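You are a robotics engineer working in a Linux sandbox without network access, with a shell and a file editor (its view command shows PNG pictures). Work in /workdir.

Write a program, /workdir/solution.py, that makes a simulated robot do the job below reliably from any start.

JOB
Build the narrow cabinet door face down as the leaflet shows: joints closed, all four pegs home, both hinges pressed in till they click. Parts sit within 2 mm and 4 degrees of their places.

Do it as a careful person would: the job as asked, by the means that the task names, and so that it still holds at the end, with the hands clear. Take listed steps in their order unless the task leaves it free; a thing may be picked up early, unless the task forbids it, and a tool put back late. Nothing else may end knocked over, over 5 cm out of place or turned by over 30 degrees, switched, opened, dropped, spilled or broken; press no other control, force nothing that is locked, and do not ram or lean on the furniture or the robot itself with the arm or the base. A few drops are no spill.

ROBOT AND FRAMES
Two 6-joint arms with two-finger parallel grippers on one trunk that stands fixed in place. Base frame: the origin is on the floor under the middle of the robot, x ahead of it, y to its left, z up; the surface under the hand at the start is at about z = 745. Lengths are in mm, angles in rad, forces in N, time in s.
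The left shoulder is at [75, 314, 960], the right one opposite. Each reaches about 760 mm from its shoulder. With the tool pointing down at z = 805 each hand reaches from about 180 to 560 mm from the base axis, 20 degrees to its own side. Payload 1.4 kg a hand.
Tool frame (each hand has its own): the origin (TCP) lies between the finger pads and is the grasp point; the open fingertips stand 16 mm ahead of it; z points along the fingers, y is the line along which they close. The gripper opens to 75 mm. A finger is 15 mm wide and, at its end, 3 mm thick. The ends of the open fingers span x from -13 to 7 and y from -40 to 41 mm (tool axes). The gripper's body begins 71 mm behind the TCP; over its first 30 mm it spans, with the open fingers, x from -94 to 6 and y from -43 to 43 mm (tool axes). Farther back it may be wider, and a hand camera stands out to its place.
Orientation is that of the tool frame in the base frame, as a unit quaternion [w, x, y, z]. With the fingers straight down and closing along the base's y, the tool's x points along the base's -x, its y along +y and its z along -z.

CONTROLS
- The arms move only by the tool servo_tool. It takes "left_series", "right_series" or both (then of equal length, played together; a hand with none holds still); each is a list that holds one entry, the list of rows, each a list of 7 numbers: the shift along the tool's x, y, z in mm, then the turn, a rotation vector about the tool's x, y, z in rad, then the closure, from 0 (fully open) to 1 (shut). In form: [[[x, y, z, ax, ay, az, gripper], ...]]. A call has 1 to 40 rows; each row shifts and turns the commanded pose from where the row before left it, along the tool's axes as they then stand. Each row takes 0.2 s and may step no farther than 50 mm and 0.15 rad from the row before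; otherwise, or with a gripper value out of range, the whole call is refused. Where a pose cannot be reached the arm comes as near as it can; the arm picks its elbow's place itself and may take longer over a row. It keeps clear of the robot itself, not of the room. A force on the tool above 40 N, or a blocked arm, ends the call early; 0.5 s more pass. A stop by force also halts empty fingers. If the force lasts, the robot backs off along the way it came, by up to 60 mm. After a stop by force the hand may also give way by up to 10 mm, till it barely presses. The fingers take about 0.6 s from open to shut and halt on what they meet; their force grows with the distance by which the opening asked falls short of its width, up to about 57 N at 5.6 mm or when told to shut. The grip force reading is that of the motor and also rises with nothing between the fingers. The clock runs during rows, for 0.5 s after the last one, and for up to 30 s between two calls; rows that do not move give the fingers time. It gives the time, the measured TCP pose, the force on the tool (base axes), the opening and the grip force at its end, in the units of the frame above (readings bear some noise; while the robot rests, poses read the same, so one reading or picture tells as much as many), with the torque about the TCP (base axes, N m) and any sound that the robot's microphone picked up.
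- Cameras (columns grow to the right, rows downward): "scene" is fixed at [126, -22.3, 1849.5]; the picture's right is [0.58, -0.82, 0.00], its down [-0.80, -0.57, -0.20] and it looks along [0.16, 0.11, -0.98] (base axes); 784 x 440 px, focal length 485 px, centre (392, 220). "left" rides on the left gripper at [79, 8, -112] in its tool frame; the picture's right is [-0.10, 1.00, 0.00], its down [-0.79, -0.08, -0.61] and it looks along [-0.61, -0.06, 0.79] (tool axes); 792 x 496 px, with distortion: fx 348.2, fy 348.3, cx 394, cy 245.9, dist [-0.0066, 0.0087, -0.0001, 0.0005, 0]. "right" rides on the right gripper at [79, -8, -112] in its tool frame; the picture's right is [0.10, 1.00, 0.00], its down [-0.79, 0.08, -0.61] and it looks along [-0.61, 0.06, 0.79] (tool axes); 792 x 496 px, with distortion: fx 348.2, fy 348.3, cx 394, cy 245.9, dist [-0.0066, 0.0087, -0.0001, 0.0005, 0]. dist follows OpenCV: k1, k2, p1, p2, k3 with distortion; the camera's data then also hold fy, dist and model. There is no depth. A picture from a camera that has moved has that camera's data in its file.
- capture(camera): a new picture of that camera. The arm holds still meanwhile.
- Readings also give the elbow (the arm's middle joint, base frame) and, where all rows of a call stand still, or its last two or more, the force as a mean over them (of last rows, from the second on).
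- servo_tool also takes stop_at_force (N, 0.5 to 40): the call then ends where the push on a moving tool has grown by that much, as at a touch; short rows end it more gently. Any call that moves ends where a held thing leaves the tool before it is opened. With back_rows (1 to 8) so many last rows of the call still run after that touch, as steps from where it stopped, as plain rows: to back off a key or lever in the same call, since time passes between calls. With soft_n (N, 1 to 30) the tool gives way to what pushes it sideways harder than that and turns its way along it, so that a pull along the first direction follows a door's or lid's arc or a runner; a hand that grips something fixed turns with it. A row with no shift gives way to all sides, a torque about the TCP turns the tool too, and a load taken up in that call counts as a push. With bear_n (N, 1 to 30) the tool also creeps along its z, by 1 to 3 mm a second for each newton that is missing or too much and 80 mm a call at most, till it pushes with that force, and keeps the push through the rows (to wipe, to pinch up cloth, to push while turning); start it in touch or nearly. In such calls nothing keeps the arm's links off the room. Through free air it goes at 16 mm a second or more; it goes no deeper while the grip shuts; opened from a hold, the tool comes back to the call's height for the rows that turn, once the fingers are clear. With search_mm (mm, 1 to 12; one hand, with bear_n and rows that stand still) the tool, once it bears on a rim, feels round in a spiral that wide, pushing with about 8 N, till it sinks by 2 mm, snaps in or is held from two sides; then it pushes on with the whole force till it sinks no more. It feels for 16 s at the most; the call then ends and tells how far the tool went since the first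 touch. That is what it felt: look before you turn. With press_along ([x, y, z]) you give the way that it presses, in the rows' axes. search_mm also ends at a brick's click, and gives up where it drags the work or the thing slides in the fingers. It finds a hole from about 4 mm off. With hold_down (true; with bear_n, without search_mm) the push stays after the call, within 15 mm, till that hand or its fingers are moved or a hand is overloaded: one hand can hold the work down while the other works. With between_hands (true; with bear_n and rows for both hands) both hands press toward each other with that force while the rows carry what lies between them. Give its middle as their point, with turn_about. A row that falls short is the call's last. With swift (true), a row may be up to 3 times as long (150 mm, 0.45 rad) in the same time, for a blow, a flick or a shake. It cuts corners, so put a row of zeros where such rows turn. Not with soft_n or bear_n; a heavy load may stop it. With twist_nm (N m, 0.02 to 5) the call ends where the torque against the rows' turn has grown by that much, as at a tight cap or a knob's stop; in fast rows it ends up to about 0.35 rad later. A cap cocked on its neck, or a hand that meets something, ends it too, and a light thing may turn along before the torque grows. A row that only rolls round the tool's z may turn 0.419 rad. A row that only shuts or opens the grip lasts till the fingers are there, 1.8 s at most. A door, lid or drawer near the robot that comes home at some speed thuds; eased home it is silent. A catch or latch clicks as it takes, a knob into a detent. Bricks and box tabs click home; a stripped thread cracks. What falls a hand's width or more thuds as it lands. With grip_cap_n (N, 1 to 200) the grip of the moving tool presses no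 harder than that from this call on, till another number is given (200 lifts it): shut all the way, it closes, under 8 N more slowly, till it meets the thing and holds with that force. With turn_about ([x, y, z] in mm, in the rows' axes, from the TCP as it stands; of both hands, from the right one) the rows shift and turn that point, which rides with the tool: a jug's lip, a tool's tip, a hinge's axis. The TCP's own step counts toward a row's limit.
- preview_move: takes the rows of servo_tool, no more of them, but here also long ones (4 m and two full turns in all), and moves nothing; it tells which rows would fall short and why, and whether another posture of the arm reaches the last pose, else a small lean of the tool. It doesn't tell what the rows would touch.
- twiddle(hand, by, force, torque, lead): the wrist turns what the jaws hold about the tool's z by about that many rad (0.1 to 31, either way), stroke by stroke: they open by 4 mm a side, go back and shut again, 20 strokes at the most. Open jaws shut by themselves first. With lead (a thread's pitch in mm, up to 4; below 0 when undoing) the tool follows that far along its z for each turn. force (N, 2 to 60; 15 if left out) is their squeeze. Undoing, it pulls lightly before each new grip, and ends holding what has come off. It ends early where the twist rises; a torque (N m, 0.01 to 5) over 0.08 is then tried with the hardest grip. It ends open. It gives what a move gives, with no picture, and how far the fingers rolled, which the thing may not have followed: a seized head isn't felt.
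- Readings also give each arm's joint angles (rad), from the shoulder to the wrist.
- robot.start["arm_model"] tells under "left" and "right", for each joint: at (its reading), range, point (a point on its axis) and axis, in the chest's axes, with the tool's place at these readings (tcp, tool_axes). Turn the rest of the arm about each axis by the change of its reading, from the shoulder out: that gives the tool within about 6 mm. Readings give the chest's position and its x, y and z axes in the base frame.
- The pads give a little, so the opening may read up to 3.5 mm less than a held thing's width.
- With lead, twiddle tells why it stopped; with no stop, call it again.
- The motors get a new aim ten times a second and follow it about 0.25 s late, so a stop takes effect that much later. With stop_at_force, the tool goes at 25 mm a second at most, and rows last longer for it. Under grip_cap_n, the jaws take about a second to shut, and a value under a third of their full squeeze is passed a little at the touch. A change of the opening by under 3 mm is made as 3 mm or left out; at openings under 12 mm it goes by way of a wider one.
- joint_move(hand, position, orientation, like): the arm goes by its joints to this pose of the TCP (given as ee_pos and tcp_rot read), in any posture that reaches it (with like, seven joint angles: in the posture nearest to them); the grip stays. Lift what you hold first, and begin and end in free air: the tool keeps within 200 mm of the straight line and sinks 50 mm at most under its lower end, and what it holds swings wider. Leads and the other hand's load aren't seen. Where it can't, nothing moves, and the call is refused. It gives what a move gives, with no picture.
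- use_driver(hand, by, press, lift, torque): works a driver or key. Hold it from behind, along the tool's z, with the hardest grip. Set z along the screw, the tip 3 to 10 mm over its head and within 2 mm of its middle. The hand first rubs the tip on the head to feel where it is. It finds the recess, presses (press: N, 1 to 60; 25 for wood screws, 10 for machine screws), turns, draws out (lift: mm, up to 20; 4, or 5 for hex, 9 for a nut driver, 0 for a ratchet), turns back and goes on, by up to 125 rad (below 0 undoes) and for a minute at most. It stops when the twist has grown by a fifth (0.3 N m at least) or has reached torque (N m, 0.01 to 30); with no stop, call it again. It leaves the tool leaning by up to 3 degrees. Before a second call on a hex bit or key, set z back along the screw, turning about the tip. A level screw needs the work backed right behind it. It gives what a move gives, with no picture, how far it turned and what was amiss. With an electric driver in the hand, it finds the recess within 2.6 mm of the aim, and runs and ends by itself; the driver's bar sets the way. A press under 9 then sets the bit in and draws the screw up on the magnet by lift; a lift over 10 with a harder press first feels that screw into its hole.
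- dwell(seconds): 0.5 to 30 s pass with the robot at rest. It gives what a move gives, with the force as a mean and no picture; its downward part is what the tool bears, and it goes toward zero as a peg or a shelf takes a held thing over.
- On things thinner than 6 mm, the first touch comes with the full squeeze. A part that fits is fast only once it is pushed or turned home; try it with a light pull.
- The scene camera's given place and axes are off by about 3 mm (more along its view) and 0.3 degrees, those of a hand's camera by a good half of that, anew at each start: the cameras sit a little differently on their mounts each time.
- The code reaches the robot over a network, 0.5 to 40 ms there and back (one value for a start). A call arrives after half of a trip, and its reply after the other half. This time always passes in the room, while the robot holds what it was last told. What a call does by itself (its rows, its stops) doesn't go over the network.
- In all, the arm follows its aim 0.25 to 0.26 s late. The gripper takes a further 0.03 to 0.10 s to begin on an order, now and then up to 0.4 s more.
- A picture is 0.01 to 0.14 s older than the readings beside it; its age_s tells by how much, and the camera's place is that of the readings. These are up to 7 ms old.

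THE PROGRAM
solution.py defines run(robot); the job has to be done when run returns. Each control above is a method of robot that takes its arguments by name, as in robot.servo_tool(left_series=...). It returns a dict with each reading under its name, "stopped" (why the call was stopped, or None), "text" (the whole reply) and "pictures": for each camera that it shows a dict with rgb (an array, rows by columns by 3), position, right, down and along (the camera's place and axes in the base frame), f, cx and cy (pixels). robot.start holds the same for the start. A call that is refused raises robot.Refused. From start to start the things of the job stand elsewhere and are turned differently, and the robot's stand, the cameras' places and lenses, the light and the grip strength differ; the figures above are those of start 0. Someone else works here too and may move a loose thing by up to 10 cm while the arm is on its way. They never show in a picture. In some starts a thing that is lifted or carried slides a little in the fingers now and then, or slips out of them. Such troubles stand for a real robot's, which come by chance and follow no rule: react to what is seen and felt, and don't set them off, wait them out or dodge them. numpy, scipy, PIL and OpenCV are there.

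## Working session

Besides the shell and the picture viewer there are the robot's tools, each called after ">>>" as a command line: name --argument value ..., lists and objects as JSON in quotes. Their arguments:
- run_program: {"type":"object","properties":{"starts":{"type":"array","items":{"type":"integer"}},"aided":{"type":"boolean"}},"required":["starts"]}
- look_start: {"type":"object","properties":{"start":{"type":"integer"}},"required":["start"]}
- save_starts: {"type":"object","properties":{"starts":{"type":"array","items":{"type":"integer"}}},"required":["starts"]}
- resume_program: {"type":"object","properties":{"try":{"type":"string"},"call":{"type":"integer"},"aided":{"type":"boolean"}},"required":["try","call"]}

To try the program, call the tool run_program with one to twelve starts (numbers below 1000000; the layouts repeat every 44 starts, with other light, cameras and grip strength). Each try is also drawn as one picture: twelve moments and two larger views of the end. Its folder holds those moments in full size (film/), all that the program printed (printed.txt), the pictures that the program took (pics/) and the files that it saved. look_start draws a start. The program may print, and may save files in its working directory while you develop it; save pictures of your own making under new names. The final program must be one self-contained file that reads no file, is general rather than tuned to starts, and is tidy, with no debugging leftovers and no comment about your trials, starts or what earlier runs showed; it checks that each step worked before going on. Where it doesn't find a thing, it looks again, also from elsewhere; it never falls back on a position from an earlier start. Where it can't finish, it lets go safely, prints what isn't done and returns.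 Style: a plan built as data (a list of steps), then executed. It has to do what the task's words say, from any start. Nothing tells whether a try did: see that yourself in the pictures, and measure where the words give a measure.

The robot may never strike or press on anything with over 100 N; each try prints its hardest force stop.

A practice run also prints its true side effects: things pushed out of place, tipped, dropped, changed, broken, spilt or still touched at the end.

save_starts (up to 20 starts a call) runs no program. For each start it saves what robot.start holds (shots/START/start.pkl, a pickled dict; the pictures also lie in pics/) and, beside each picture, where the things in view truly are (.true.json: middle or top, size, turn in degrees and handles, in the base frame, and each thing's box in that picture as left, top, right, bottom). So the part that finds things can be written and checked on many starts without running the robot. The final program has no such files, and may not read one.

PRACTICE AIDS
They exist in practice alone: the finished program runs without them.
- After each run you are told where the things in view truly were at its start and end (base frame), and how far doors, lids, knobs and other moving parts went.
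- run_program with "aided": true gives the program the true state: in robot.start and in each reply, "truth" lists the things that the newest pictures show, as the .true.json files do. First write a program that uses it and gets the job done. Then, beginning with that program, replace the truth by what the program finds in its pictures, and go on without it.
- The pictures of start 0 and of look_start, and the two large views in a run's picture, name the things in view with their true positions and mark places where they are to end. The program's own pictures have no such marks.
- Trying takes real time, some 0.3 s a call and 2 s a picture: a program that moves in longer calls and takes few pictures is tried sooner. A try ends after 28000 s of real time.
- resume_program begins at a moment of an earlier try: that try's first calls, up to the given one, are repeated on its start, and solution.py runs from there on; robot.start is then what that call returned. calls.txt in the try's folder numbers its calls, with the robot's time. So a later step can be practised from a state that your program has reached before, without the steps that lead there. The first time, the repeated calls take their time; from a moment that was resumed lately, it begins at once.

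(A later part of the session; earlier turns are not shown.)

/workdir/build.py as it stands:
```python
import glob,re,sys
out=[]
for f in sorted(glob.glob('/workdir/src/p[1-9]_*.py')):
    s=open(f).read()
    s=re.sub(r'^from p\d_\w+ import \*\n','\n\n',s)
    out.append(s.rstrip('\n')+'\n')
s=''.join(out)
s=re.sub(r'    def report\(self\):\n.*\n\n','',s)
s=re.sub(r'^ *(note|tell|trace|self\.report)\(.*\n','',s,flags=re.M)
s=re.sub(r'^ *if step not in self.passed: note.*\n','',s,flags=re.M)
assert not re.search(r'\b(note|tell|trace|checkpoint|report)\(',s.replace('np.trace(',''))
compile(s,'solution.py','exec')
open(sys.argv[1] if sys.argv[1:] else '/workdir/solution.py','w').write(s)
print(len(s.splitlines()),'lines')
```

```bash
cd /workdir; ls; cat cfg.py; cat stub.py; wc -l src/*.py; ls runs | tail -20; df -h /workdir | tail -1; free -m
```

```text
__pycache__
build.py
cfg.py
dev.py
devrun.py
ed.py
jl.py
kin.py
mk_hinge.py
mont.py
multi.py
nt.sh
off.py
old
pg.py
pics
replay.py
runs
shapes.py
shots
show.py
solution.py
src
start0
stops.py
stub.py
t.py
t2.py
t_c.py
t_cap.py
t_close.py
t_cov.py
t_dims.py
t_drop.py
t_ends.py
t_fing.py
t_flip.py
t_force.py
t_fric.py
t_fric2.py
t_fric3.py
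t_fric4.py
t_gauge.py
t_groove.py
t_hinge.py
t_hunt.py
t_hunt3.py
t_len.py
t_lying.py
t_margin.py
t_n3.py
t_noise.py
t_noise2.py
t_oor.py
t_peg.py
t_peg2.py
t_peg3.py
t_pegs.py
t_pegv.py
t_plan.py
t_prop.py
t_push.py
t_roll.py
t_room.py
t_route.py
t_slid.py
t_survey.py
t_turn.py
t_zoom.py
tr.py
truth.py
tt.py
two.sh
v
vis.py
CKPT=None; STEPS=range(12)
import numpy as np, devrun
def setup(J):
    """practice only: lets go of things in mid carry, to exercise the recovery"""
    tap=J.robot; tap.limit=2200
    rng=np.random.default_rng(int(abs(tap.start['right_ee_pos'][0]*1000+tap.start['left_ee_pos'][1]*10))+SEED); done={}
    cross=type(J).cross; armed=[None]
    def cross_(self,arm,*a,**k):
        t=arm.load
        armed[0]=arm if t and not t.joined and done.get(t,0)<2 and sum(done.values())<7 and rng.random()<P[t.name] else None
        try: return cross(self,arm,*a,**k)
        finally: armed[0]=None
    type(J).cross=cross_
    real=tap.r
    class R:
        start=real.start; Refused=real.Refused
        def __getattr__(s,n): return getattr(real,n)
        def servo_tool(s,**k):
            arm=armed[0]; key=arm and arm.hand+'_series'
            if not arm or key not in k or len(k[key][0])<7: return real.servo_tool(**k)
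            armed[0]=None; done[arm.load]=done.get(arm.load,0)+1
            rows=k[key][0]; i=int(rng.integers(1,len(rows)-3)); c=max(0,1-(arm.opening+8)/75)
            note('DROP',arm.load.name,i,len(rows))
            real.servo_tool(**{key:[rows[:i]+[r[:6]+[c] for r in rows[i:i+3]]+[[0.]*6+[c]]*2]})
            r=dict(real.servo_tool(**{key:[[[0.]*6+[1.]]*4]})); r['stopped']='injected: the held thing left the tool'; return r
    tap.r=R()
SEED=2
P={'rail':.05,'panel':.05,'plain stile':.05,'bored stile':.3,'hinge':.15,'peg':.4}
import sys; sys.path.insert(0,'/workdir')
from devrun import *
import cfg
def run(robot):
    J,tap=begin(robot,cfg.CKPT)
    try:
        if cfg.CKPT: J.survey=None; del J.survey; type(J).survey=lambda s: None; J.tries.clear()
        if hasattr(cfg,'setup'): cfg.setup(J)
        left=J.execute([s for k,s in enumerate(PLAN) if k in cfg.STEPS])
        note('END',[s.name for s in left],'time',tap.time,'cpu',time.process_time())
    except BaseException: note(traceback.format_exc())
    finally: end()
   172 src/p1_geometry.py
   184 src/p2_shapes.py
   228 src/p3_vision.py
   142 src/p4_chart.py
   252 src/p5_arm.py
   601 src/p6_shop.py
    60 src/p7_parts.py
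   375 src/p8_hands.py
   510 src/p9_job.py
  2524 total
043_start204
043_start205
043_start206
043_start207
043_start208
043_start209
043_start210
043_start211
044_start300
044_start301
044_start302
044_start303
044_start304
044_start305
044_start306
044_start307
044_start308
044_start309
044_start310
044_start311
/dev/vda        252G   16G   66G  20% /
               total        used        free      shared  buff/cache   available
Mem:            3984         314        3724          13         139        3670
Swap:              0           0           0
```

```bash
cd /workdir; python3 build.py /tmp/sol.py; wc /tmp/sol.py; cat src/p6_shop.py
```

```text
2492 lines
  2492  16277 128958 /tmp/sol.py
from p5_arm import *
# ---------------------------------------------------------------- the things on the bench, and looking at them

FLAT = variances(15, 15, 0.1, 0.001, 0.001, 0.15)
LOOSE = variances(15, 15, 4, 0.08, 0.08, 0.15)
STIRRED = variances(2, 2, 0, 0, 0, 0.015)
NUDGED = variances(5, 5, 0, 0, 0, 0.04)
GUESSED = variances(2, 2, 1, 0.04, 0.04, 0.06)
ROCKED = variances(0, 0, 0.7, 0.015, 0.015, 0.02)
CREEP = variances(0.1, 0.05, 0.1, 0.001, 0.003, 0.001)
SLIP = variances(4, 0.3, 4, 0.01, 0.15, 0.01)
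SLIDES = ((0.75, 1, (0,), (0, -0.12, 0.12, -0.25, 0.25)), (0.35, 1, (0,), (-0.4, 0.4, -0.55, 0.55, -0.7, 0.7)),
          (0.35, 6, (10, 20), np.linspace(-0.75, 0.75, 11)))
OVER_THE_SHOULDER = np.array([-0.45, 0.0, 1.0])
SEARCH = [(x, y, (-0.3, 0.4 * lean, 1)) for lean in (0, 1, -1) for x, y in
          ((-200, 300), (-40, 350), (90, 330), (-200, 100), (-60, 150), (-200, -100), (-60, -120), (-200, -300), (-50, -300))]
SEARCH[9:9] = [(-255, y, (0.5, -0.5 * np.sign(y), 1)) for y in (300, 120, -120, -300)]
AROUND = [OVER_THE_SHOULDER, (-0.3, 0.5, 1), (-0.3, -0.5, 1), (0.1, 0, 1), (-0.8, 0, 1)]
SIGHT_LINE = unit(np.array([-0.36, 0.0, 0.93]))


class Thing:
    """A part: its shape, the ways it can rest, the ways it can be gripped, and what is known of it.

    It is joined once it has entered its joint, and has a seat, which it follows from then on, once it is fast there.
    Once it has tumbled it may lie on another part, or in one of the further ways that falls lists.
    Its facing is the evidence so far that it does not lie the other way round.
    """

    def __init__(self, name, shape, least, weight=0.0, rests=(), turns=1, grips=(), falls=()):
        self.name, self.shape, self.least, self.weight = name, shape, least, weight
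        self.rests, self.turns, self.grips, self.falls = list(rests), turns, grips, list(falls)
        self.place, self.seat, self.known, self.missed, self.joined = np.eye(4), None, False, True, False
        self.facing, self.slack, self.snags, self.tumbled, self.sure = 0.0, None, [], False, False

    @property
    def T(self):
        return self.seat.T if self.seat else self.place

    @T.setter
    def T(self, T):
        self.place = T

    def lose(self):
        self.missed, self.tumbled, self.facing = True, True, 0.0

    @property
    def lies(self):
        return self.rests + self.falls * self.tumbled

    def rest_like(self, T):
        return min((rest for rest, _ in self.lies), key=lambda rest: abs(rest - T)[2, :3] @ (0.2, 0, 1))

    def surplus(self, fit):
        """By how much a fit is better than it has to be; of a long thing, a part is enough."""
        return max(fit.trust - self.least, (fit.score - 0.45) * (self.shape.radius > 90))

    def apart(self, A, B):
        """The farthest that a corner moves from the place A to the place B, unless the thing looks the same after it."""
        corners = self.shape.corners * ((0, 0, 1) if self.shape is PEG else 1)
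        twins = [B, B @ at(yaw=np.pi)] if self.shape in (RAIL, PANEL) else [B]
        return min(np.linalg.norm(apply(A, corners) - apply(T, corners), axis=1).max() for T in twins)


class Place:
    """A pose in a thing's frame, which follows whatever is learnt of that thing."""

    def __init__(self, base, offset):
        self.base, self.offset = base, offset

    @property
    def T(self):
        return self.base.T @ self.offset

    def moved(self, x=0.0, y=0.0, z=0.0):
        return Place(self.base, at(x, y, z) @ self.offset)


class Shop:
    """Both arms and all things: finds the things and moves the arms between them."""

    def __init__(self, robot, things):
        self.robot, self.things = robot, things
        self.chart = Chart(robot.start)
        self.arms = [Arm(robot, hand, self.chart) for hand in ('right', 'left')]
        self.bench = Thing('bench', BENCH, 0.3)
        self.bench.T = at(440, 50, BOARD_Z)
        self.parked = set()

    # ---- room to move

    def resting(self, *but):
        held = [arm.load for arm in self.arms]
        return [thing for thing in self.things if thing.known and thing not in held and thing not in but]

    def obstacles(self, *but):
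        fixed = [(self.bench.T, body) for body in (BENCH, LEAFLET, TABLE, BESIDE_BOARD)] + [(np.eye(4), ROBOT)]
        return fixed + [(thing.T, thing.shape) for thing in self.resting(*but)]

    def clutter(self, *but):
        """The obstacles that stand up from the board and the table."""
        return [(T, FITTINGS if body is BENCH else body) for T, body in self.obstacles(*but) if body is not TABLE]

    @staticmethod
    def room(body, T, obstacles, enough=30.0):
        for place, other in obstacles:
            enough = clearance(body, T, other, place, enough) if enough > 0 else enough
        return enough

    def headroom(self, arm, q, obstacles, enough):
        tool = self.chart.tool(arm.hand, q)
        room = self.room(hand_body(arm.opening), tool, obstacles, enough)
        return self.room(arm.load.shape, tool @ arm.hold, obstacles, room) if arm.load else room

    def sweep(self, arm, start, end):
        """Joint positions from start to end, with the tool's height changing evenly."""
        A, B = self.chart.tool(arm.hand, start), self.chart.tool(arm.hand, end)
        count = int(max(np.linalg.norm(B[:3, 3] - A[:3, 3]) / 22, abs(end - start).max() / 0.08)) + 1
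        path = []
        for t in np.arange(1, count + 1) / count:
            q = start + (end - start) * t
            T = self.chart.tool(arm.hand, q)
            level = arm.joints(raised(T, A[2, 3] + t * (B[2, 3] - A[2, 3]) - T[2, 3]), 0.01)
            path.append(q if level is None or abs(level - q).max() > 0.5 else level)
        return path

    def waypoints(self, arm, goal):
        """Joint positions over and behind both ends of a move and in between, with the ends first."""
        A, B = arm.tool, self.chart.tool(arm.hand, goal)
        middle = self.chart.tool(arm.hand, (arm.q + goal) / 2)
        tools = [at(x=-back, z=up) @ T for T in (A, B) for back in (0, 50, 110, -50) for up in (0, 25, 60, 110, 170) if back or up]
        tools += [raised(T, max(A[2, 3], B[2, 3]) - T[2, 3]) for T in (A, B)]
        tools += [pose(middle[:3, :3], (x, middle[1, 3], BOARD_Z + z)) for x in (290, 335, 380, 430) for z in (50, 80, 130, 200)]
        return [arm.q, goal] + [q for q in (arm.joints(T, 0.03) for T in tools) if q is not None]

    def brink(self, points):
        """How risky it is to have a loose thing at these points, so near the table's edge."""
        return 3 * np.exp(-(apply(inv(self.bench.T), points)[..., 0] + 210) / 40)

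    def route_costs(self, arm, nodes):
        """Short ways are cheap; an empty hand keeps high over whatever may have been moved, a full one low and off the brink."""
        tips = np.array([apply(self.chart.tool(arm.hand, q), FINGERTIP) for q in nodes])
        across = np.linalg.norm(tips[:, None, :2] - tips[:, :2], axis=2) + 60 * abs(np.array(nodes)[:, None] - nodes).max(2)
        height = tips[:, 2] - BOARD_Z
        dislike = np.maximum(height - 60, 0) / 40 + self.brink(tips) / 2 if arm.load else np.maximum(95 - height, 0) / 12
        return 25 + abs(height[:, None] - height) + across * (1 + np.maximum(dislike[:, None], dislike))

    def travel(self, arm, goal):
        for other in self.arms:
            if other is not arm:
                self.park(other)
        self.parked.discard(arm.hand)
        self.cross(arm, goal)

    def cross(self, arm, goal, margin=14.0):
        """Moves the arm to the joints goal by the lowest way that keeps clear of everything."""
        obstacles = self.obstacles() + [(other.tool, hand_body(75)) for other in self.arms if other is not arm]
        ends = [(forward(arm.hand, q)[:3, 3], self.headroom(arm, q, obstacles, margin)) for q in (arm.q, goal)]

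        def clear(q):
            here = forward(arm.hand, q)[:3, 3]
            needed = min([margin] + [room - 1.5 + 0.2 * np.linalg.norm(here - end) for end, room in ends])
            return self.headroom(arm, q, obstacles, margin) >= needed - 1e-6

        nodes = self.waypoints(arm, goal)
        costs, legs = self.route_costs(arm, nodes), {}
        for k in range(2, len(nodes)):
            if not clear(nodes[k]):
                costs[k] = costs[:, k] = np.inf
        while True:
            length, before = dijkstra(costs, indices=0, return_predecessors=True)
            if np.isinf(length[1]):
                raise OutOfReach('no clear way for the %s arm' % arm.hand)
            way = [1]
            while way[0]:
                way.insert(0, before[way[0]])
            for a, b in zip(way, way[1:]):
                if (a, b) not in legs:
                    legs[a, b] = self.sweep(arm, nodes[a], nodes[b])
                    if not all(clear(q) for q in legs[a, b]):
                        costs[a, b] = np.inf
                        break
            else:
                return arm.follow([q for a, b in zip(way, way[1:]) for q in legs[a, b] + [nodes[b]]])

    def park(self, arm):
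        if arm.hand not in self.parked:
            self.cross(arm, inverse(arm.hand, pose(DOWN, (255, 335 * SIDE[arm.hand], 1000))))
            arm.resync(anyway=True)
            self.parked.add(arm.hand)

    # ---- looking

    def picture(self, arm):
        view = View(self.robot.capture(camera=arm.hand)['pictures'][arm.hand], arm.opening)
        view.arm, view.q, view.effort, view.seen = arm.hand, arm.q, arm.effort, {}
        view.load = [(arm.load, arm.hold)] if arm.load else []
        self.chart.aim(view)
        return view

    def screens(self, view, thing):
        """What may hide the thing in this view."""
        screens = [(other.T, other.shape.solids) for other in self.resting(thing) if self.in_the_way(view, other, thing)]
        screens += [(view.tool @ T, load.shape.solids) for load, T in view.load if load is not thing]
        screens += [(np.eye(4), [SHELF])]
        fixed = LEAFLET.solids + FITTINGS.solids * (thing is not self.bench)
        return screens + [(self.bench.T, fixed)] * self.bench.known

    @staticmethod
    def in_the_way(view, other, thing):
        if not thing.known:
            return True
        (a, ra), (b, rb) = [(apply(t.T, t.shape.middle) - view.eye, t.shape.radius) for t in (other, thing)]
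        return np.linalg.norm(unit(a) - unit(b)) < 1.5 * (ra / np.linalg.norm(a) + rb / np.linalg.norm(b)) + 0.05

    @staticmethod
    def match(view, thing, spread, screens, distance):
        """The thing's best fit within the spread around where it is expected."""
        blur = 350 * np.sqrt(np.trace(spread[:3, :3])) / distance
        if blur < 2.5 or thing.shape is BENCH:
            return refine(view, thing.shape, thing.T, thing.T, spread, screens)
        turn = 1.5 * np.sqrt(spread[5, 5])
        guesses = [nudge(thing.T, np.r_[np.zeros(5), a]) for a in ((0, -turn, turn) if turn * thing.shape.radius > 3 else (0,))]
        fit = locate(view, thing.shape, guesses, spread, int(min(3 * blur + 4, 100)), screens, 3)
        if thing.shape is PEG:
            fit = max(fit, refine(view, PEG, thing.T, thing.T, spread, screens), key=lambda fit: fit.score)
        return refine(view, thing.shape, fit.T, thing.T, spread, screens, (3, 2))

    @staticmethod
    def match_ends(view, thing, fit, spread, screens):
        """A long thing fits almost as well where it is shifted along itself; tries if its ends fit better that way."""
        along = np.r_[fit.T[:3, 1], 0, 0, 0]
        fits = [refine(view, thing.shape, nudge(fit.T, d * along), fit.T, spread + 25 * np.outer(along, along), screens, (4, 3, 2))
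                for d in (-8, -4, 4, 8)]
        return max([fit] + [other for other in fits if other.merit > fit.merit + 0.05], key=lambda fit: fit.merit)

    def measure(self, view, thing, wanted=True):
        """Fits a thing near where it is expected and, if it is there, learns from it."""
        spread = self.chart.spread(view, thing)
        screens = self.screens(view, thing)
        index, _, _, _, shown = contour(view, thing.shape, thing.T, screens)
        if len(index) < 25 or not wanted and len(index) < 60 and shown < 0.5:
            return False
        distance = np.linalg.norm(apply(thing.T, thing.shape.edge[index]) - view.eye, axis=1).mean()
        fit = self.match(view, thing, spread, screens, distance)
        if fit.score < thing.least + 0.1 and thing is not self.bench and (wanted or shown > 0.4):
            moved = NUDGED + 6 * ROCKED * (thing.shape is HINGE)
            wider = self.match(view, thing, spread + moved, screens, distance)
            if wider.score > max(thing.least + 0.1, fit.score + 0.15):
                fit = wider
                self.chart.loosen(thing, moved)
        if wanted and (thing.shape is PLAIN_STILE or thing.shape is PANEL and not thing.joined):
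            fit = self.match_ends(view, thing, fit, spread, screens)
        if thing.shape is HINGE and thing.tumbled and not thing.joined and shown > 0.8:
            fit = self.turn_over(view, thing, fit, screens)
        if fit.score >= thing.least + 0.1 and self.chart.surprise(view, thing, fit) > 5:
            self.chart.doubt(view.arm)
            self.chart.loosen(thing, STIRRED * (thing is not self.bench))
        if fit.score < thing.least or fit.count < 25 or self.chart.surprise(view, thing, fit) > 7:
            thing.missed |= shown > 0.4 and distance < 400
            return False
        self.chart.update(view, thing, fit)
        view.seen[thing], thing.missed = fit, False
        if thing.shape is RAIL and not thing.joined:
            self.read_groove(view, thing, screens)
        return True

    def turn_over(self, view, hinge, fit, screens):
        """A hinge looks much the same with its flange on the other side; turns it about if that fits better on the whole."""
        T, spread = fit.T @ at(yaw=np.pi), NUDGED + 4 * ROCKED
        T = at(*T[:2, 3], self.floor(hinge, T), yaw_of(T)) @ hinge.rest_like(T)
        twin = locate(view, HINGE, [T], spread, 16, screens, 2)
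        note('turn over', fit.score, twin.score)
        hinge.facing += fit.score - twin.score
        if hinge.facing > -0.08 or twin.score < max(fit.score, 0.5):
            return fit
        hinge.facing = -hinge.facing
        self.chart.put(hinge, T, spread)
        return twin

    @staticmethod
    def read_groove(view, rail, screens):
        """A rail's grooved edge has a dark band; turns the rail about if the band is on the other side."""
        side = np.sign(apply(inv(rail.T), view.eye)[1])
        points = apply(rail.T, [[(x, 26 * side, z) for x in range(-20, 21, 2)] for z in (16, 9.5, 3)])
        shown, pixels = view.shows(points.reshape(-1, 3), screens, 3).reshape(3, -1).all(0), view.project(points)
        height = np.linalg.norm(pixels[0, 10] - pixels[2, 10])
        if shown.sum() >= 8 and height >= 9 and side * unit(view.eye - points[1, 10]) @ rail.T[:3, 1] > 0.2:
< truncated lines 291-354 >
...) >= 25:
                yield arm, q

    def look_at(self, point, distance, *wanted, arms=None, **where):
        for arm, q in itertools.islice(self.vantages(arms or self.arms, point, distance, **where), 6):
            with contextlib.suppress(OutOfReach):
                self.travel(arm, q)
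                return self.look(arm, *wanted)
            arm.resync()
        raise OutOfReach('no place to look from')

    # ---- finding

    def tops(self):
        """The wooden solids that lie on the board, with their places, the lowest first."""
        solids = [(part.T, s) for part in self.resting() if part.shape.bright for s in part.shape.solids]
        return sorted(solids + [(self.bench.T, s) for s in FITTINGS.solids], key=lambda top: top[1].corners[:, 2].max())

    def support(self, points):
        """For each point, the height of the board or of the wood that lies under it."""
        heights = np.full(points.shape[:-1], BOARD_Z)
        for T, solid in self.tops():
            xy, low, high = apply(inv(T), points)[..., :2], solid.corners.min(0), solid.corners.max(0)
            heights[((xy > low[:2]) & (xy < high[:2])).all(-1)] = BOARD_Z + high[2]
        return heights

    def floor(self, thing, T):
        """What the thing would rest on at T; a small dark one may have fallen on a flat part."""
        if thing.shape.bright or not thing.tumbled:
            return BOARD_Z
        return self.support(apply(T, np.outer((0.15, 0.85), UP * thing.shape.high))).min()

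    def strange_edges(self, view, thing, grid):
        """Which points of a grid on the bench show edges that no known thing accounts for."""
        pixels, least = view.project(grid), 1.2 * thing.shape.contrast
        busy = view.sample(pixels, np.linalg.norm(view.slopes, axis=2)) > least / (least + 1)
        rim = apply(self.bench.T, BOARD.corners[BOARD.corners[:, 2] == 0])
        known = np.zeros(view.grey.shape, np.uint8)
        for a, b in itertools.combinations(rim, 2):
            if np.linalg.norm(a - b) < 900:
                line = np.linspace(a, b, 60)
                cv2.polylines(known, [np.int32(view.project(line[(line - view.eye) @ view.camera[:3, 2] > 30]))], False, 1, 13)
        busy &= view.sample(pixels, known) == 0
        busy[busy] = view.shows(grid[busy], self.screens(view, thing), 5.0)
        return busy

    def dark_patches(self, view, grid):
        """Which points of a grid on the bench show something dark on a flat part, where that has no hole."""
        grid = np.dstack([grid[..., :2], self.support(grid)])
        dark, grey = grid[..., 2] > BOARD_Z, view.sample(view.project(grid))
        known = [(t.T, t.shape.blots if t.shape.bright else t.shape.solids) for t in self.resting()] + [(self.bench.T, BENCH.blots)]
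        dark[dark] = view.shows(grid[dark], known, 2.5)
        if dark.any():
            dark &= grey < 0.7 * np.median(grey[dark])
        return cv2.erode(np.uint8(dark), np.ones((2, 2))) > 0

    def seeds(self, view, thing):
        """Places on and around the board at which the picture shows something that is not known."""
        X, Y = np.meshgrid(np.arange(-335, 190, 2.5), np.arange(-440, 490, 2.5), indexing='ij')
        grid = apply(self.bench.T, np.dstack([X, Y, 0 * X + 10]))
        busy = self.strange_edges(view, thing, grid) | (thing.tumbled and not thing.shape.bright and self.dark_patches(view, grid))
        mass = cv2.boxFilter(np.float32(busy & (np.linalg.norm(grid - view.eye, axis=2) < 480)), -1, (13, 13), normalize=False)
        seeds = []
        while mass.max() > 10 and len(seeds) < 40:
            best = np.unravel_index(mass.argmax(), mass.shape)
            seeds.append(grid[best] - 10 * UP)
            mass[np.hypot(X - X[best], Y - Y[best]) < 36] = 0
        return seeds

    def on_board(self, thing, T, margin):
        """Whether the thing, or the middle part of a long one, is over the board."""
        corners = thing.shape.middle + (thing.shape.corners - thing.shape.middle) * (0.6 if thing.shape.radius > 90 else 1)
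        xy = apply(inv(self.bench.T) @ T, corners)[:, :2]
        return (xy > BOARD.corners.min(0)[:2] + margin).all() and (xy < BOARD.corners.max(0)[:2] - margin).all()

    def settle_on(self, view, thing, fit, screens):
        """The fit and its spread, taken as resting level wherever the picture allows that."""
        rest, floor = thing.rest_like(fit.T), self.floor(thing, fit.T)
        level = at(*fit.T[:2, 3], floor, yaw_of(fit.T)) @ rest
        spread = FLAT + ROCKED * (tilt_of(rest) > 0)
        if self.on_board(thing, level, 0) and np.linalg.norm(gap(level, fit.T)[3:]) < 0.3:
            flat = refine(view, thing.shape, level, level, spread + variances(0, 0, 0.6, 0.004, 0.004, 0), screens, (5, 3, 2))
            if flat.score > fit.score - 0.06:
                return at(*flat.T[:2, 3], floor, yaw_of(flat.T)) @ rest, spread
        return fit.T, LOOSE

    def candidates(self, view, thing, seeds):
        """Fits of the thing in this view, turned every way around each seed; a long thing has one end at the seed."""
        screens, shape, matches = self.screens(view, thing), thing.shape, []
        holes = [(part.T, part.shape.blots) for part in self.resting() if part.shape.bright and not shape.bright]
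        anchor = shape.middle + (0, (shape.high[1] - 12) * (shape.radius > 90), 0)
        for seed in seeds:
            reach = int(30 * 350 / np.linalg.norm(seed - view.eye))
            near = [(T, solids) for T, solids in screens if self.covers(view, T, solids, seed, shape.radius + anchor[1] + 40)]
            found, lies = [], thing.lies
            if shape is HINGE and thing.tumbled and np.ptp(self.support(seed + 30 * np.indices((3, 3, 1)).T - 30)) > 0:
                lies = lies + [(rest, np.arange(0, 360, 15) * DEG) for rest in PROPPED]
            for rest, yaws in lies:
                for yaw in yaws:
                    T = at(yaw=yaw) @ rest
                    T[:2, 3] += seed[:2] - apply(T, anchor)[:2]
                    found += [(*match, rest) for match in slide(view, shape, raised(T, self.floor(thing, T)), reach, near, 1, 0.5)]
            matches += sorted(found, key=lambda match: -match[0])[:3]
        fits, solid = [], [(T, body) for T, body in self.obstacles(thing) if body is not BESIDE_BOARD]
        for _, T, rest in sorted(matches, key=lambda match: -match[0])[:14]:
            leans = (0, 0.22, -0.22) if shape is PLAIN_STILE and not self.on_board(thing, T, 5) else (0,)
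            for turn, lean in itertools.product(np.arange(thing.turns) * np.pi, leans):
                guess = T @ pose(rz(turn) @ ry(lean))
                prior = raised(guess, rest[2, 3] + self.floor(thing, T) - guess[2, 3])
                fit = refine(view, shape, guess, prior, LOOSE, screens + holes, (9, 6, 4, 3, 2, 2))
                if fit.shown > 0.5 and self.room(shape, fit.T, solid, 1) > -5:
                    fits.append(fit)
        return sorted(fits, key=lambda fit: -fit.trust)

    @staticmethod
    def covers(view, T, solids, point, radius):
        return any(s.hides(apply(inv(T), view.eye), apply(inv(T), [point]), radius)[0] for s in solids)

    def spot(self, views, thing, near=None):
        """Searches the views for a thing, other than a peg, whose place is not known, everywhere or only near a point."""
        found, searches = [], []
        thing.known = thing.joined = False
        for view in views * (thing.shape is not PEG):
            self.chart.aim(view)
            seeds = self.seeds(view, thing)
            searches.append(([s for s in seeds if near is None or np.linalg.norm(s - near) < thing.shape.radius + 130], view))
        for seeds, view in sorted(searches, key=lambda search: -len(search[0])):
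            found += [(fit.trust, view, fit) for fit in self.candidates(view, thing, seeds)[:1]]
            if found and found[-1][0] > thing.least + 0.28:
                break
        trust, view, fit = max(found, key=lambda f: f[0], default=(0, None, None))
        if trust >= thing.least + 0.07:
            self.chart.put(thing, *self.settle_on(view, thing, fit, self.screens(view, thing)))
            thing.known, thing.facing = True, 0.0
            thing.known = self.measure(view, thing)
        thing.missed = True
        return thing.known

    def bare_places(self, view):
        """Masks of the pixels that should show the bare board, and of those that should show the top of something wooden."""
        labels = np.zeros(view.grey.shape, np.uint8)
        view.paint(labels, apply(self.bench.T, BARE_BOARD.points), 1)
        for T, solid in self.tops():
            points = Body([solid]).points
            view.paint(labels, apply(T, points), 0)
            view.paint(labels, apply(T, points[points[:, 2] > points[:, 2].max() - 0.1]), 2)
        covers = [(t.T, drum(*hole.centre[:2], [(hole.radius, hole.centre[2] + z) for z in (0, 0.1)]).corners)
                  for t in self.resting() + [self.bench] for hole in t.shape.blots]
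        covers += [(t.T, t.shape.points) for t in self.resting() if not t.shape.bright]
        covers += [(view.tool, Body(solids).points) for solids in (view.hand[:2], view.hand[2:])]
        for T, points in covers + [(self.bench.T, LEAFLET.points), (np.eye(4), Body([SHELF]).points)]:
            view.paint(labels, apply(T, points), 0)
        return [np.float32(cv2.erode(np.uint8(labels == label), np.ones((rim, rim)), borderValue=0)) for label, rim in ((1, 7), (2, 5))]

    def pin_down(self, sights, x, y):
        """The best score and place of a peg near a point of the bench: lying, standing, leaning or sunk in a hole."""
        steps = np.arange(-14, 15, 2)
        middles = apply(self.bench.T, np.stack(np.meshgrid(x + steps, y + steps, np.arange(3.75, 40, 2.5)), -1)).reshape(len(steps), -1, 3)
        options = []
        for tilt, yaw in [(0, 0), *itertools.product((50, 62, 76), range(0, 360, 10)), *itertools.product([90], range(90, 270, 10))]:
            R = rz(yaw * DEG) @ ry(tilt * DEG)
            feet = middles - 18 * R[:, 2]
            height, floor = feet[..., 2] - 3.75 * np.sin(tilt * DEG), self.support(feet)
            rests = (height < floor + 1.5) & (height > (floor if tilt else BOARD_Z) - 1.5)
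            rests &= tilt in (0, 90) or self.support(middles + 16 * R[:, 2]) > floor + 5
            signs, shown = sum(np.array(peg_signs(view, field, middles, R[:, 2])) for view, field in sights)
            scores = signs / (shown + 1) * rests
            options.append((scores.max(), pose(R, feet.reshape(-1, 3)[scores.argmax()])))
        return max(options, key=lambda option: option[0])

    def hunt(self, peg):
        """A peg has the board's colour: adds up its faint signs over many views, and looks closely wherever they gather."""
        X, Y = np.meshgrid(np.arange(-276, 120, 2.0), np.arange(-406, 408, 2.0), indexing='ij')
        ground = np.dstack([X, Y, self.support(apply(self.bench.T, np.dstack([X, Y, 0 * X]))) - BOARD_Z])
        axes = [(at(yaw=yaw) @ rest)[:3, 2] for rest, yaws in peg.rests for yaw in yaws]
        signs, sights, stops = np.zeros((len(axes), 2) + X.shape, np.float32), collections.deque(maxlen=3), SEARCH[::-1]

        def sight(x, y, toward):
            with contextlib.suppress(OutOfReach):
                view = self.look_at(apply(self.bench.T, (x, y, 10)), 260, toward=unit(np.array(toward)), unlike=[v for v, _ in sights])
                sights.append((view, faint_edges(view, *self.bare_places(view))))
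                for axis, sums in zip(axes, signs):
                    sums += peg_signs(*sights[-1], apply(self.bench.T, ground + UP * (3.75 + 14.25 * axis[2])), self.bench.T[:3, :3] @ axis)

        spot, peg.known = apply(inv(self.bench.T) @ peg.T, PEG.middle)[:2], False
        for _ in range(10):
            for toward in AROUND[:3]:
                sight(*spot, toward)
            score, T = self.pin_down(sights, *spot) if sights else (0, None)
            note('hunt', spot, score, T is None or (inv(self.bench.T) @ T)[:3, 2:].T)
            tell('peg')
            if score > 0.18:
                self.chart.tie(peg, self.bench, GUESSED, inv(self.bench.T) @ T)
                peg.known = True
                if any(peg in self.inspect(peg, 200, np.array(toward)).seen for toward in AROUND[:3]):
                    return True
                peg.known = False
            signs[:, 0, np.hypot(X - spot[0], Y - spot[1]) < 10] = 0
            while (scores := (signs[:, 0] / (signs[:, 1] + 0.4)).max(0)).max() < 0.31:
                if not stops:
                    return False
                sight(*stops.pop())
            spot = X.flat[scores.argmax()], Y.flat[scores.argmax()]
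        return False

    def inspect(self, thing, distance=230, toward=OVER_THE_SHOULDER, unlike=()):
        return self.look_at(apply(thing.T, thing.shape.middle), distance + 0.5 * thing.shape.radius, thing, toward=unit(toward), unlike=unlike)

    def confirm(self, thing):
        """Looks closely where the thing is thought to be, until two views agree on its place there or nearby."""
        views, doubts = [], 0
        for toward in AROUND[:3] * thing.joined:
            self.chart.loosen(thing, STIRRED)
            views.append(self.inspect(thing, 250, np.array(toward), views))
            if thing in views[-1].seen:
                return True
        for toward in AROUND:
            expected, thing.known = thing.T, True
            self.chart.loosen(thing, NUDGED)
            views.append(self.inspect(thing, 250, np.array(toward), views))
            before, now = ([0] + [thing.surplus(view.seen[thing]) if thing in view.seen else 0 for view in views])[-2:]
            note('confirm', thing.name, before, now)
            if now > 0.25 or min(before, now) > 0.1 or self.spot(
                    views[-1:], thing, apply(expected, thing.shape.middle)) and thing.apart(expected, thing.T) < 20:
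                thing.missed, thing.sure = False, True
                return True
            doubts += not thing.known
            note('unconfirmed', thing.name, thing.known, thing.apart(expected, thing.T))
            if doubts > 2:
                break
        thing.known = False
        return False

    def search(self, thing):
        for x, y, toward in SEARCH:
            with contextlib.suppress(OutOfReach):
                view = self.look_at(apply(self.bench.T, (x, y, 10)), 290, toward=unit(np.array(toward)))
                if self.spot([view], thing) and self.confirm(thing):
                    return True
        return False

    def find(self, thing):
        """Looks for a thing where it last was, then all over the bench."""
        note('find', thing.name, thing.known)
        if thing.shape is PEG:
            found = thing.joined and self.confirm(thing) or self.hunt(thing)
        else:
            found = thing.known and self.confirm(thing) or self.search(thing)
        thing.missed = False
        return found
```

```bash
cd /workdir; sed -n 288,356p src/p6_shop.py; cat devrun.py; cp stub.py solution.py; sed -i 's/^SEED=2/SEED=3/' cfg.py; tail -2 cfg.py
```

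```text
        if shown.sum() >= 8 and height >= 9 and side * unit(view.eye - points[1, 10]) @ rail.T[:3, 1] > 0.2:
            upper, middle, lower = np.log(np.median(view.sample(pixels)[:, shown], 1) + 1)
            rail.facing += side * min(height, 18) / 12 * np.clip((middle - (upper + lower) / 2 + 0.1) / 0.1, -1, 1)
            if rail.facing < 0:
                rail.T, rail.facing = rail.T @ at(yaw=np.pi), -rail.facing

    def measure_load(self, view, arm):
        """Fits the load in the hand, where it was or where it has slid to."""
        load, T = arm.load, view.tool @ arm.hold
        turn, screens = np.kron(np.eye(2), view.tool[:3, :3]), self.screens(view, load)
        shape = HELD_PEG if load.shape is PEG else load.shape
        if load.shape is PEG:
            screens += [(thing.T, thing.shape.blots) for thing in self.resting() + [self.bench] if thing.shape is not PEG]
        spread = turn @ (load.slack + CREEP) @ turn.T
        fit = refine(view, shape, T, T, spread, screens, (4, 3, 2))
        pivot = view.tool @ at(z=8)
        for good, scale, sinks, angles in SLIDES[:2 if load.shape is PEG else 3]:
            if fit.score < good:
                wide = turn @ (load.slack + scale * SLIP) @ turn.T
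                guesses = [pivot @ pose(ry(a)) @ inv(pivot) @ raised(T, -sink) for sink in sinks for a in angles]
                slid = refine(view, shape, locate(view, shape, guesses, wide, 24, screens, 4 * len(sinks)).T, T, wide, screens, (3, 2))
                if slid.score > max(fit.score + 0.1, 0.57 if load.shape is PEG else 0.44 + 0.01 * scale) and slid.count > 0.7 * fit.count:
                    fit, spread = slid, wide
        if fit.score > 0.3:
            arm.hold, load.T, view.seen[load] = inv(view.tool) @ fit.T, fit.T, fit
            load.slack = turn.T @ np.linalg.inv(np.linalg.inv(spread) + 0.3 * fit.info) @ turn
            view.load = [(load, arm.hold)]

    def look(self, arm, *wanted):
        """Takes a picture and measures the wanted things, and the larger things as landmarks."""
        view = self.picture(arm)
        if arm.load:
            self.measure_load(view, arm)
        marks = [thing for thing in self.resting(*wanted) if thing.shape is not PEG]
        marks.sort(key=lambda thing: -thing.shape.radius)
        for thing in marks[:1] + [self.bench] + marks[1:] + list(wanted):
            if thing.known and not thing.seat:
                self.measure(view, thing, thing in wanted)
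        if arm.load:
            arm.load.T = view.tool @ arm.hold
        return view

    def watch(self, arm, thing):
        """Looks at a thing that has just been moved; returns whether it is where it should be."""
        thing.missed = thing not in self.look(arm, thing).seen
        return not thing.missed

    def vantages(self, arms, point, distance, toward=UP, unlike=()):
        """Free tool poses, best first, from which a hand camera sees point from about the direction toward."""
        options = []
        for arm in arms:
            azimuth = np.arctan2(point[1] - 300 * SIDE[arm.hand], point[0] - 60)
            for yaw, pitch, lean in itertools.product(range(-100, 101, 20), range(-45, 46, 15), (-30, -15, 0, 15, 30)):
                R = rz(azimuth + yaw * DEG) @ ry(pitch * DEG) @ rx(lean * DEG) @ DOWN
                back = -R @ SIGHT_LINE
                cost = np.linalg.norm(back - toward) + abs(yaw) / 500 + abs(lean) / 200 + 0.15 * (arm.hand in self.parked)
                cost += sum(max(0, 0.6 - np.linalg.norm(R - view.tool[:3, :3]) / 2) for view in unlike)
                options.append((cost, arm, pose(R, point + back * distance - R @ self.chart.mount[arm.hand][:3, 3])))
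        obstacles = self.obstacles()
        for _, arm, T in sorted(options, key=lambda option: option[0]):
            eye = apply(T, self.chart.mount[arm.hand][:3, 3])
            if T[0, 3] < 200 or SHELF.hides(eye, point[None], 5)[0]:
                continue
            q = arm.joints(T)
            if q is not None and q[2] > 0.75 and self.headroom(arm, q, obstacles, 25) >= 25:
                yield arm, q

    def look_at(self, point, distance, *wanted, arms=None, **where):
        for arm, q in itertools.islice(self.vantages(arms or self.arms, point, distance, **where), 6):
"""dev harness: logs calls and views, saves checkpoints"""
import sys,pickle,time,os,traceback,copyreg,io
sys.path.insert(0,'/workdir/src')
import numpy as np
np.set_printoptions(precision=2,suppress=True,linewidth=200)
import p9_job as M
from p9_job import *
from dev import truth_pose
class Tap:
    limit=1500
    def __init__(self,robot):
        self.r=robot; self.start=robot.start; self.Refused=robot.Refused; self.n=0; self.truth=robot.start.get('truth'); self.log=[]; self.pic=None; self.all={}; self.time=0
    def __getattr__(self,name):
        if name.startswith('__'): raise AttributeError(name)
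        f=getattr(self.r,name)
        def call(**k):
            if self.n>=self.limit: raise SystemExit('call limit')
            r=f(**k); self.n+=1
            if name=='capture':
                self.truth=r.get('truth'); self.pic=r['pictures'][k['camera']]
            else:
                self.time=r.get('time',self.time); self.log.append((self.n,name,{a:b for a,b in r.items() if a not in('pictures','truth')}))
            return r
        return call
SHARED={k:v for k,v in vars(M).items() if isinstance(v,Body)}
class P(pickle.Pickler):
    def persistent_id(s,o):
        if isinstance(o,Tap): return 'tap'
        if isinstance(o,Body):
            for k,v in SHARED.items():
                if v is o: return k
class U(pickle.Unpickler):
    def persistent_load(s,k): return s.tap if k=='tap' else SHARED[k]
STATE={}
def hook(J,tap):
    shots=STATE.setdefault('shots',[]); STATE['J']=J; STATE['tap']=tap
    pic,look=type(J).picture,type(J).look
    def picture(self,arm):
        v=pic(self,arm); p=dict(tap.pic); p['rgb']=cv2.imencode('.png',p['rgb'])[1]
        v.shot=dict(n=tap.n,pic=p,truth=tap.truth,arm=v.arm,q=v.q,effort=v.effort,opening=arm.opening,camera=v.camera,tool=v.tool,things=[],wanted=[]); shots.append(v.shot); return v
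    def look_(self,arm,*w):
        before={t:t.T for t in self.things}
        v=look(self,arm,*w); self.chart.aim(v)
        v.shot.update(camera=v.camera,tool=v.tool,wanted=[self.things.index(t) for t in w],things=[(t.name,(v.tool@arm.hold if t is arm.load else t.T),v.seen[t].score if t in v.seen else None,t is arm.load) for t in self.things+[self.bench] if t.known]); return v
    type(J).picture=picture; type(J).look=look_
def save(name):
    J,tap=STATE['J'],STATE['tap']; views=J.views; J.views=[]
    with open(name+'.ckpt','wb') as f: P(f).dump((J,tap.n))
    J.views=views; note('ckpt',name,'call',tap.n)
def begin(robot,ckpt=None):
    tap=Tap(robot)
    if ckpt:
        u=U(open(ckpt,'rb')); u.tap=tap; J,tap.n=u.load()
        fresh=door_parts()
        for a in J.arms:
            if not hasattr(a,'learnt'): a.unsure=LEAD_SPREAD.copy(); a.learnt=np.zeros((6,2))
        if not hasattr(J,'frame_y'): J.frame_y,J.panel_range=None,np.array([-2.,2.])
        for a,b in zip(J.things+[J.bench],fresh+[J.bench]):
            a.grips,a.rests,a.least,a.weight,a.falls=b.grips,list(b.rests),b.least,b.weight,getattr(b,'falls',[])
            for k in ('tumbled','sure','facing'): setattr(a,k,getattr(a,k,False))
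        if not hasattr(J,'stands'): J.stands=collections.deque(AROUND)
    else: J=Job(tap)
    hook(J,tap); return J,tap
def end():
    tap=STATE['tap']
    pickle.dump(dict(shots=STATE['shots'],start=dict(tap.start),log=tap.log,trace=TRACE),open('log.pkl','wb'))
    open('notes.txt','w').write('\n'.join(NOTES)+'\n')
NOTES=[]
def note(*a):
    if 'tap' not in STATE: return
    NOTES.append('[%d] '%STATE['tap'].n+' '.join(('%.2f'%x if isinstance(x,float) else str(x)) for x in a))
    if not isinstance(STATE['tap'].r.start,dict) or STATE['tap'].r.start: open('notes.txt','a').write(NOTES[-1]+'\n')
import builtins; builtins.note=note
TRACE=[]
def trace(arm,way,before,free):
    if 'tap' in STATE: TRACE.append(dict(n=STATE['tap'].n,hand=arm.hand,way=way,before=before,free=free,aim=arm.aim.copy(),strain=arm.strain.copy(),q=arm.q.copy(),bias=arm.leads(arm.q)[0],friction=arm.leads(arm.q)[1],in_step=arm.in_step,force=arm.force,load=arm.load.name if arm.load else None))
builtins.trace=trace
def truths():
    out={}
    for s in STATE['shots']:
        for t in s['truth'] or []: out[(t['name'],tuple(t['centre']))]=t
    return list(out.values())
def cheat(J):
    T=truths(); A=J.bored.T@inv([truth_pose(t) for t in T if 'bored' in t['name']][0])
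    for key,ths in (('plain',[J.plain]),('panel',[J.panel]),('rail',J.rails),('hinge',J.hinges)):
        for th,t in zip(ths,[t for t in T if key in t['name']]):
            J.chart.put(th,A@truth_pose(t),variances(2,2,2,.05,.05,.03) if key=='hinge' else variances(2,2,.1,.001,.001,.02)); th.known=True
def survey(J):
    J.spot=lambda *a: None; J.survey(); del J.spot; cheat(J)
def tell(*keys):
    tap=STATE['tap']; note('TRUTH',*['%s %s y%d t%d;'%(t['name'].split()[-2][:5]+t['name'].split()[-1][:3],[int(c) for c in t['centre']],t['yaw']+90,t['tilt']) for t in tap.truth or [] if any(k in t['name'] for k in keys)])
builtins.tell=tell
builtins.checkpoint=lambda step: save('s%d'%(PLAN.index(step)))
SEED=3
P={'rail':.05,'panel':.05,'plain stile':.05,'bored stile':.3,'hinge':.15,'peg':.4}
```

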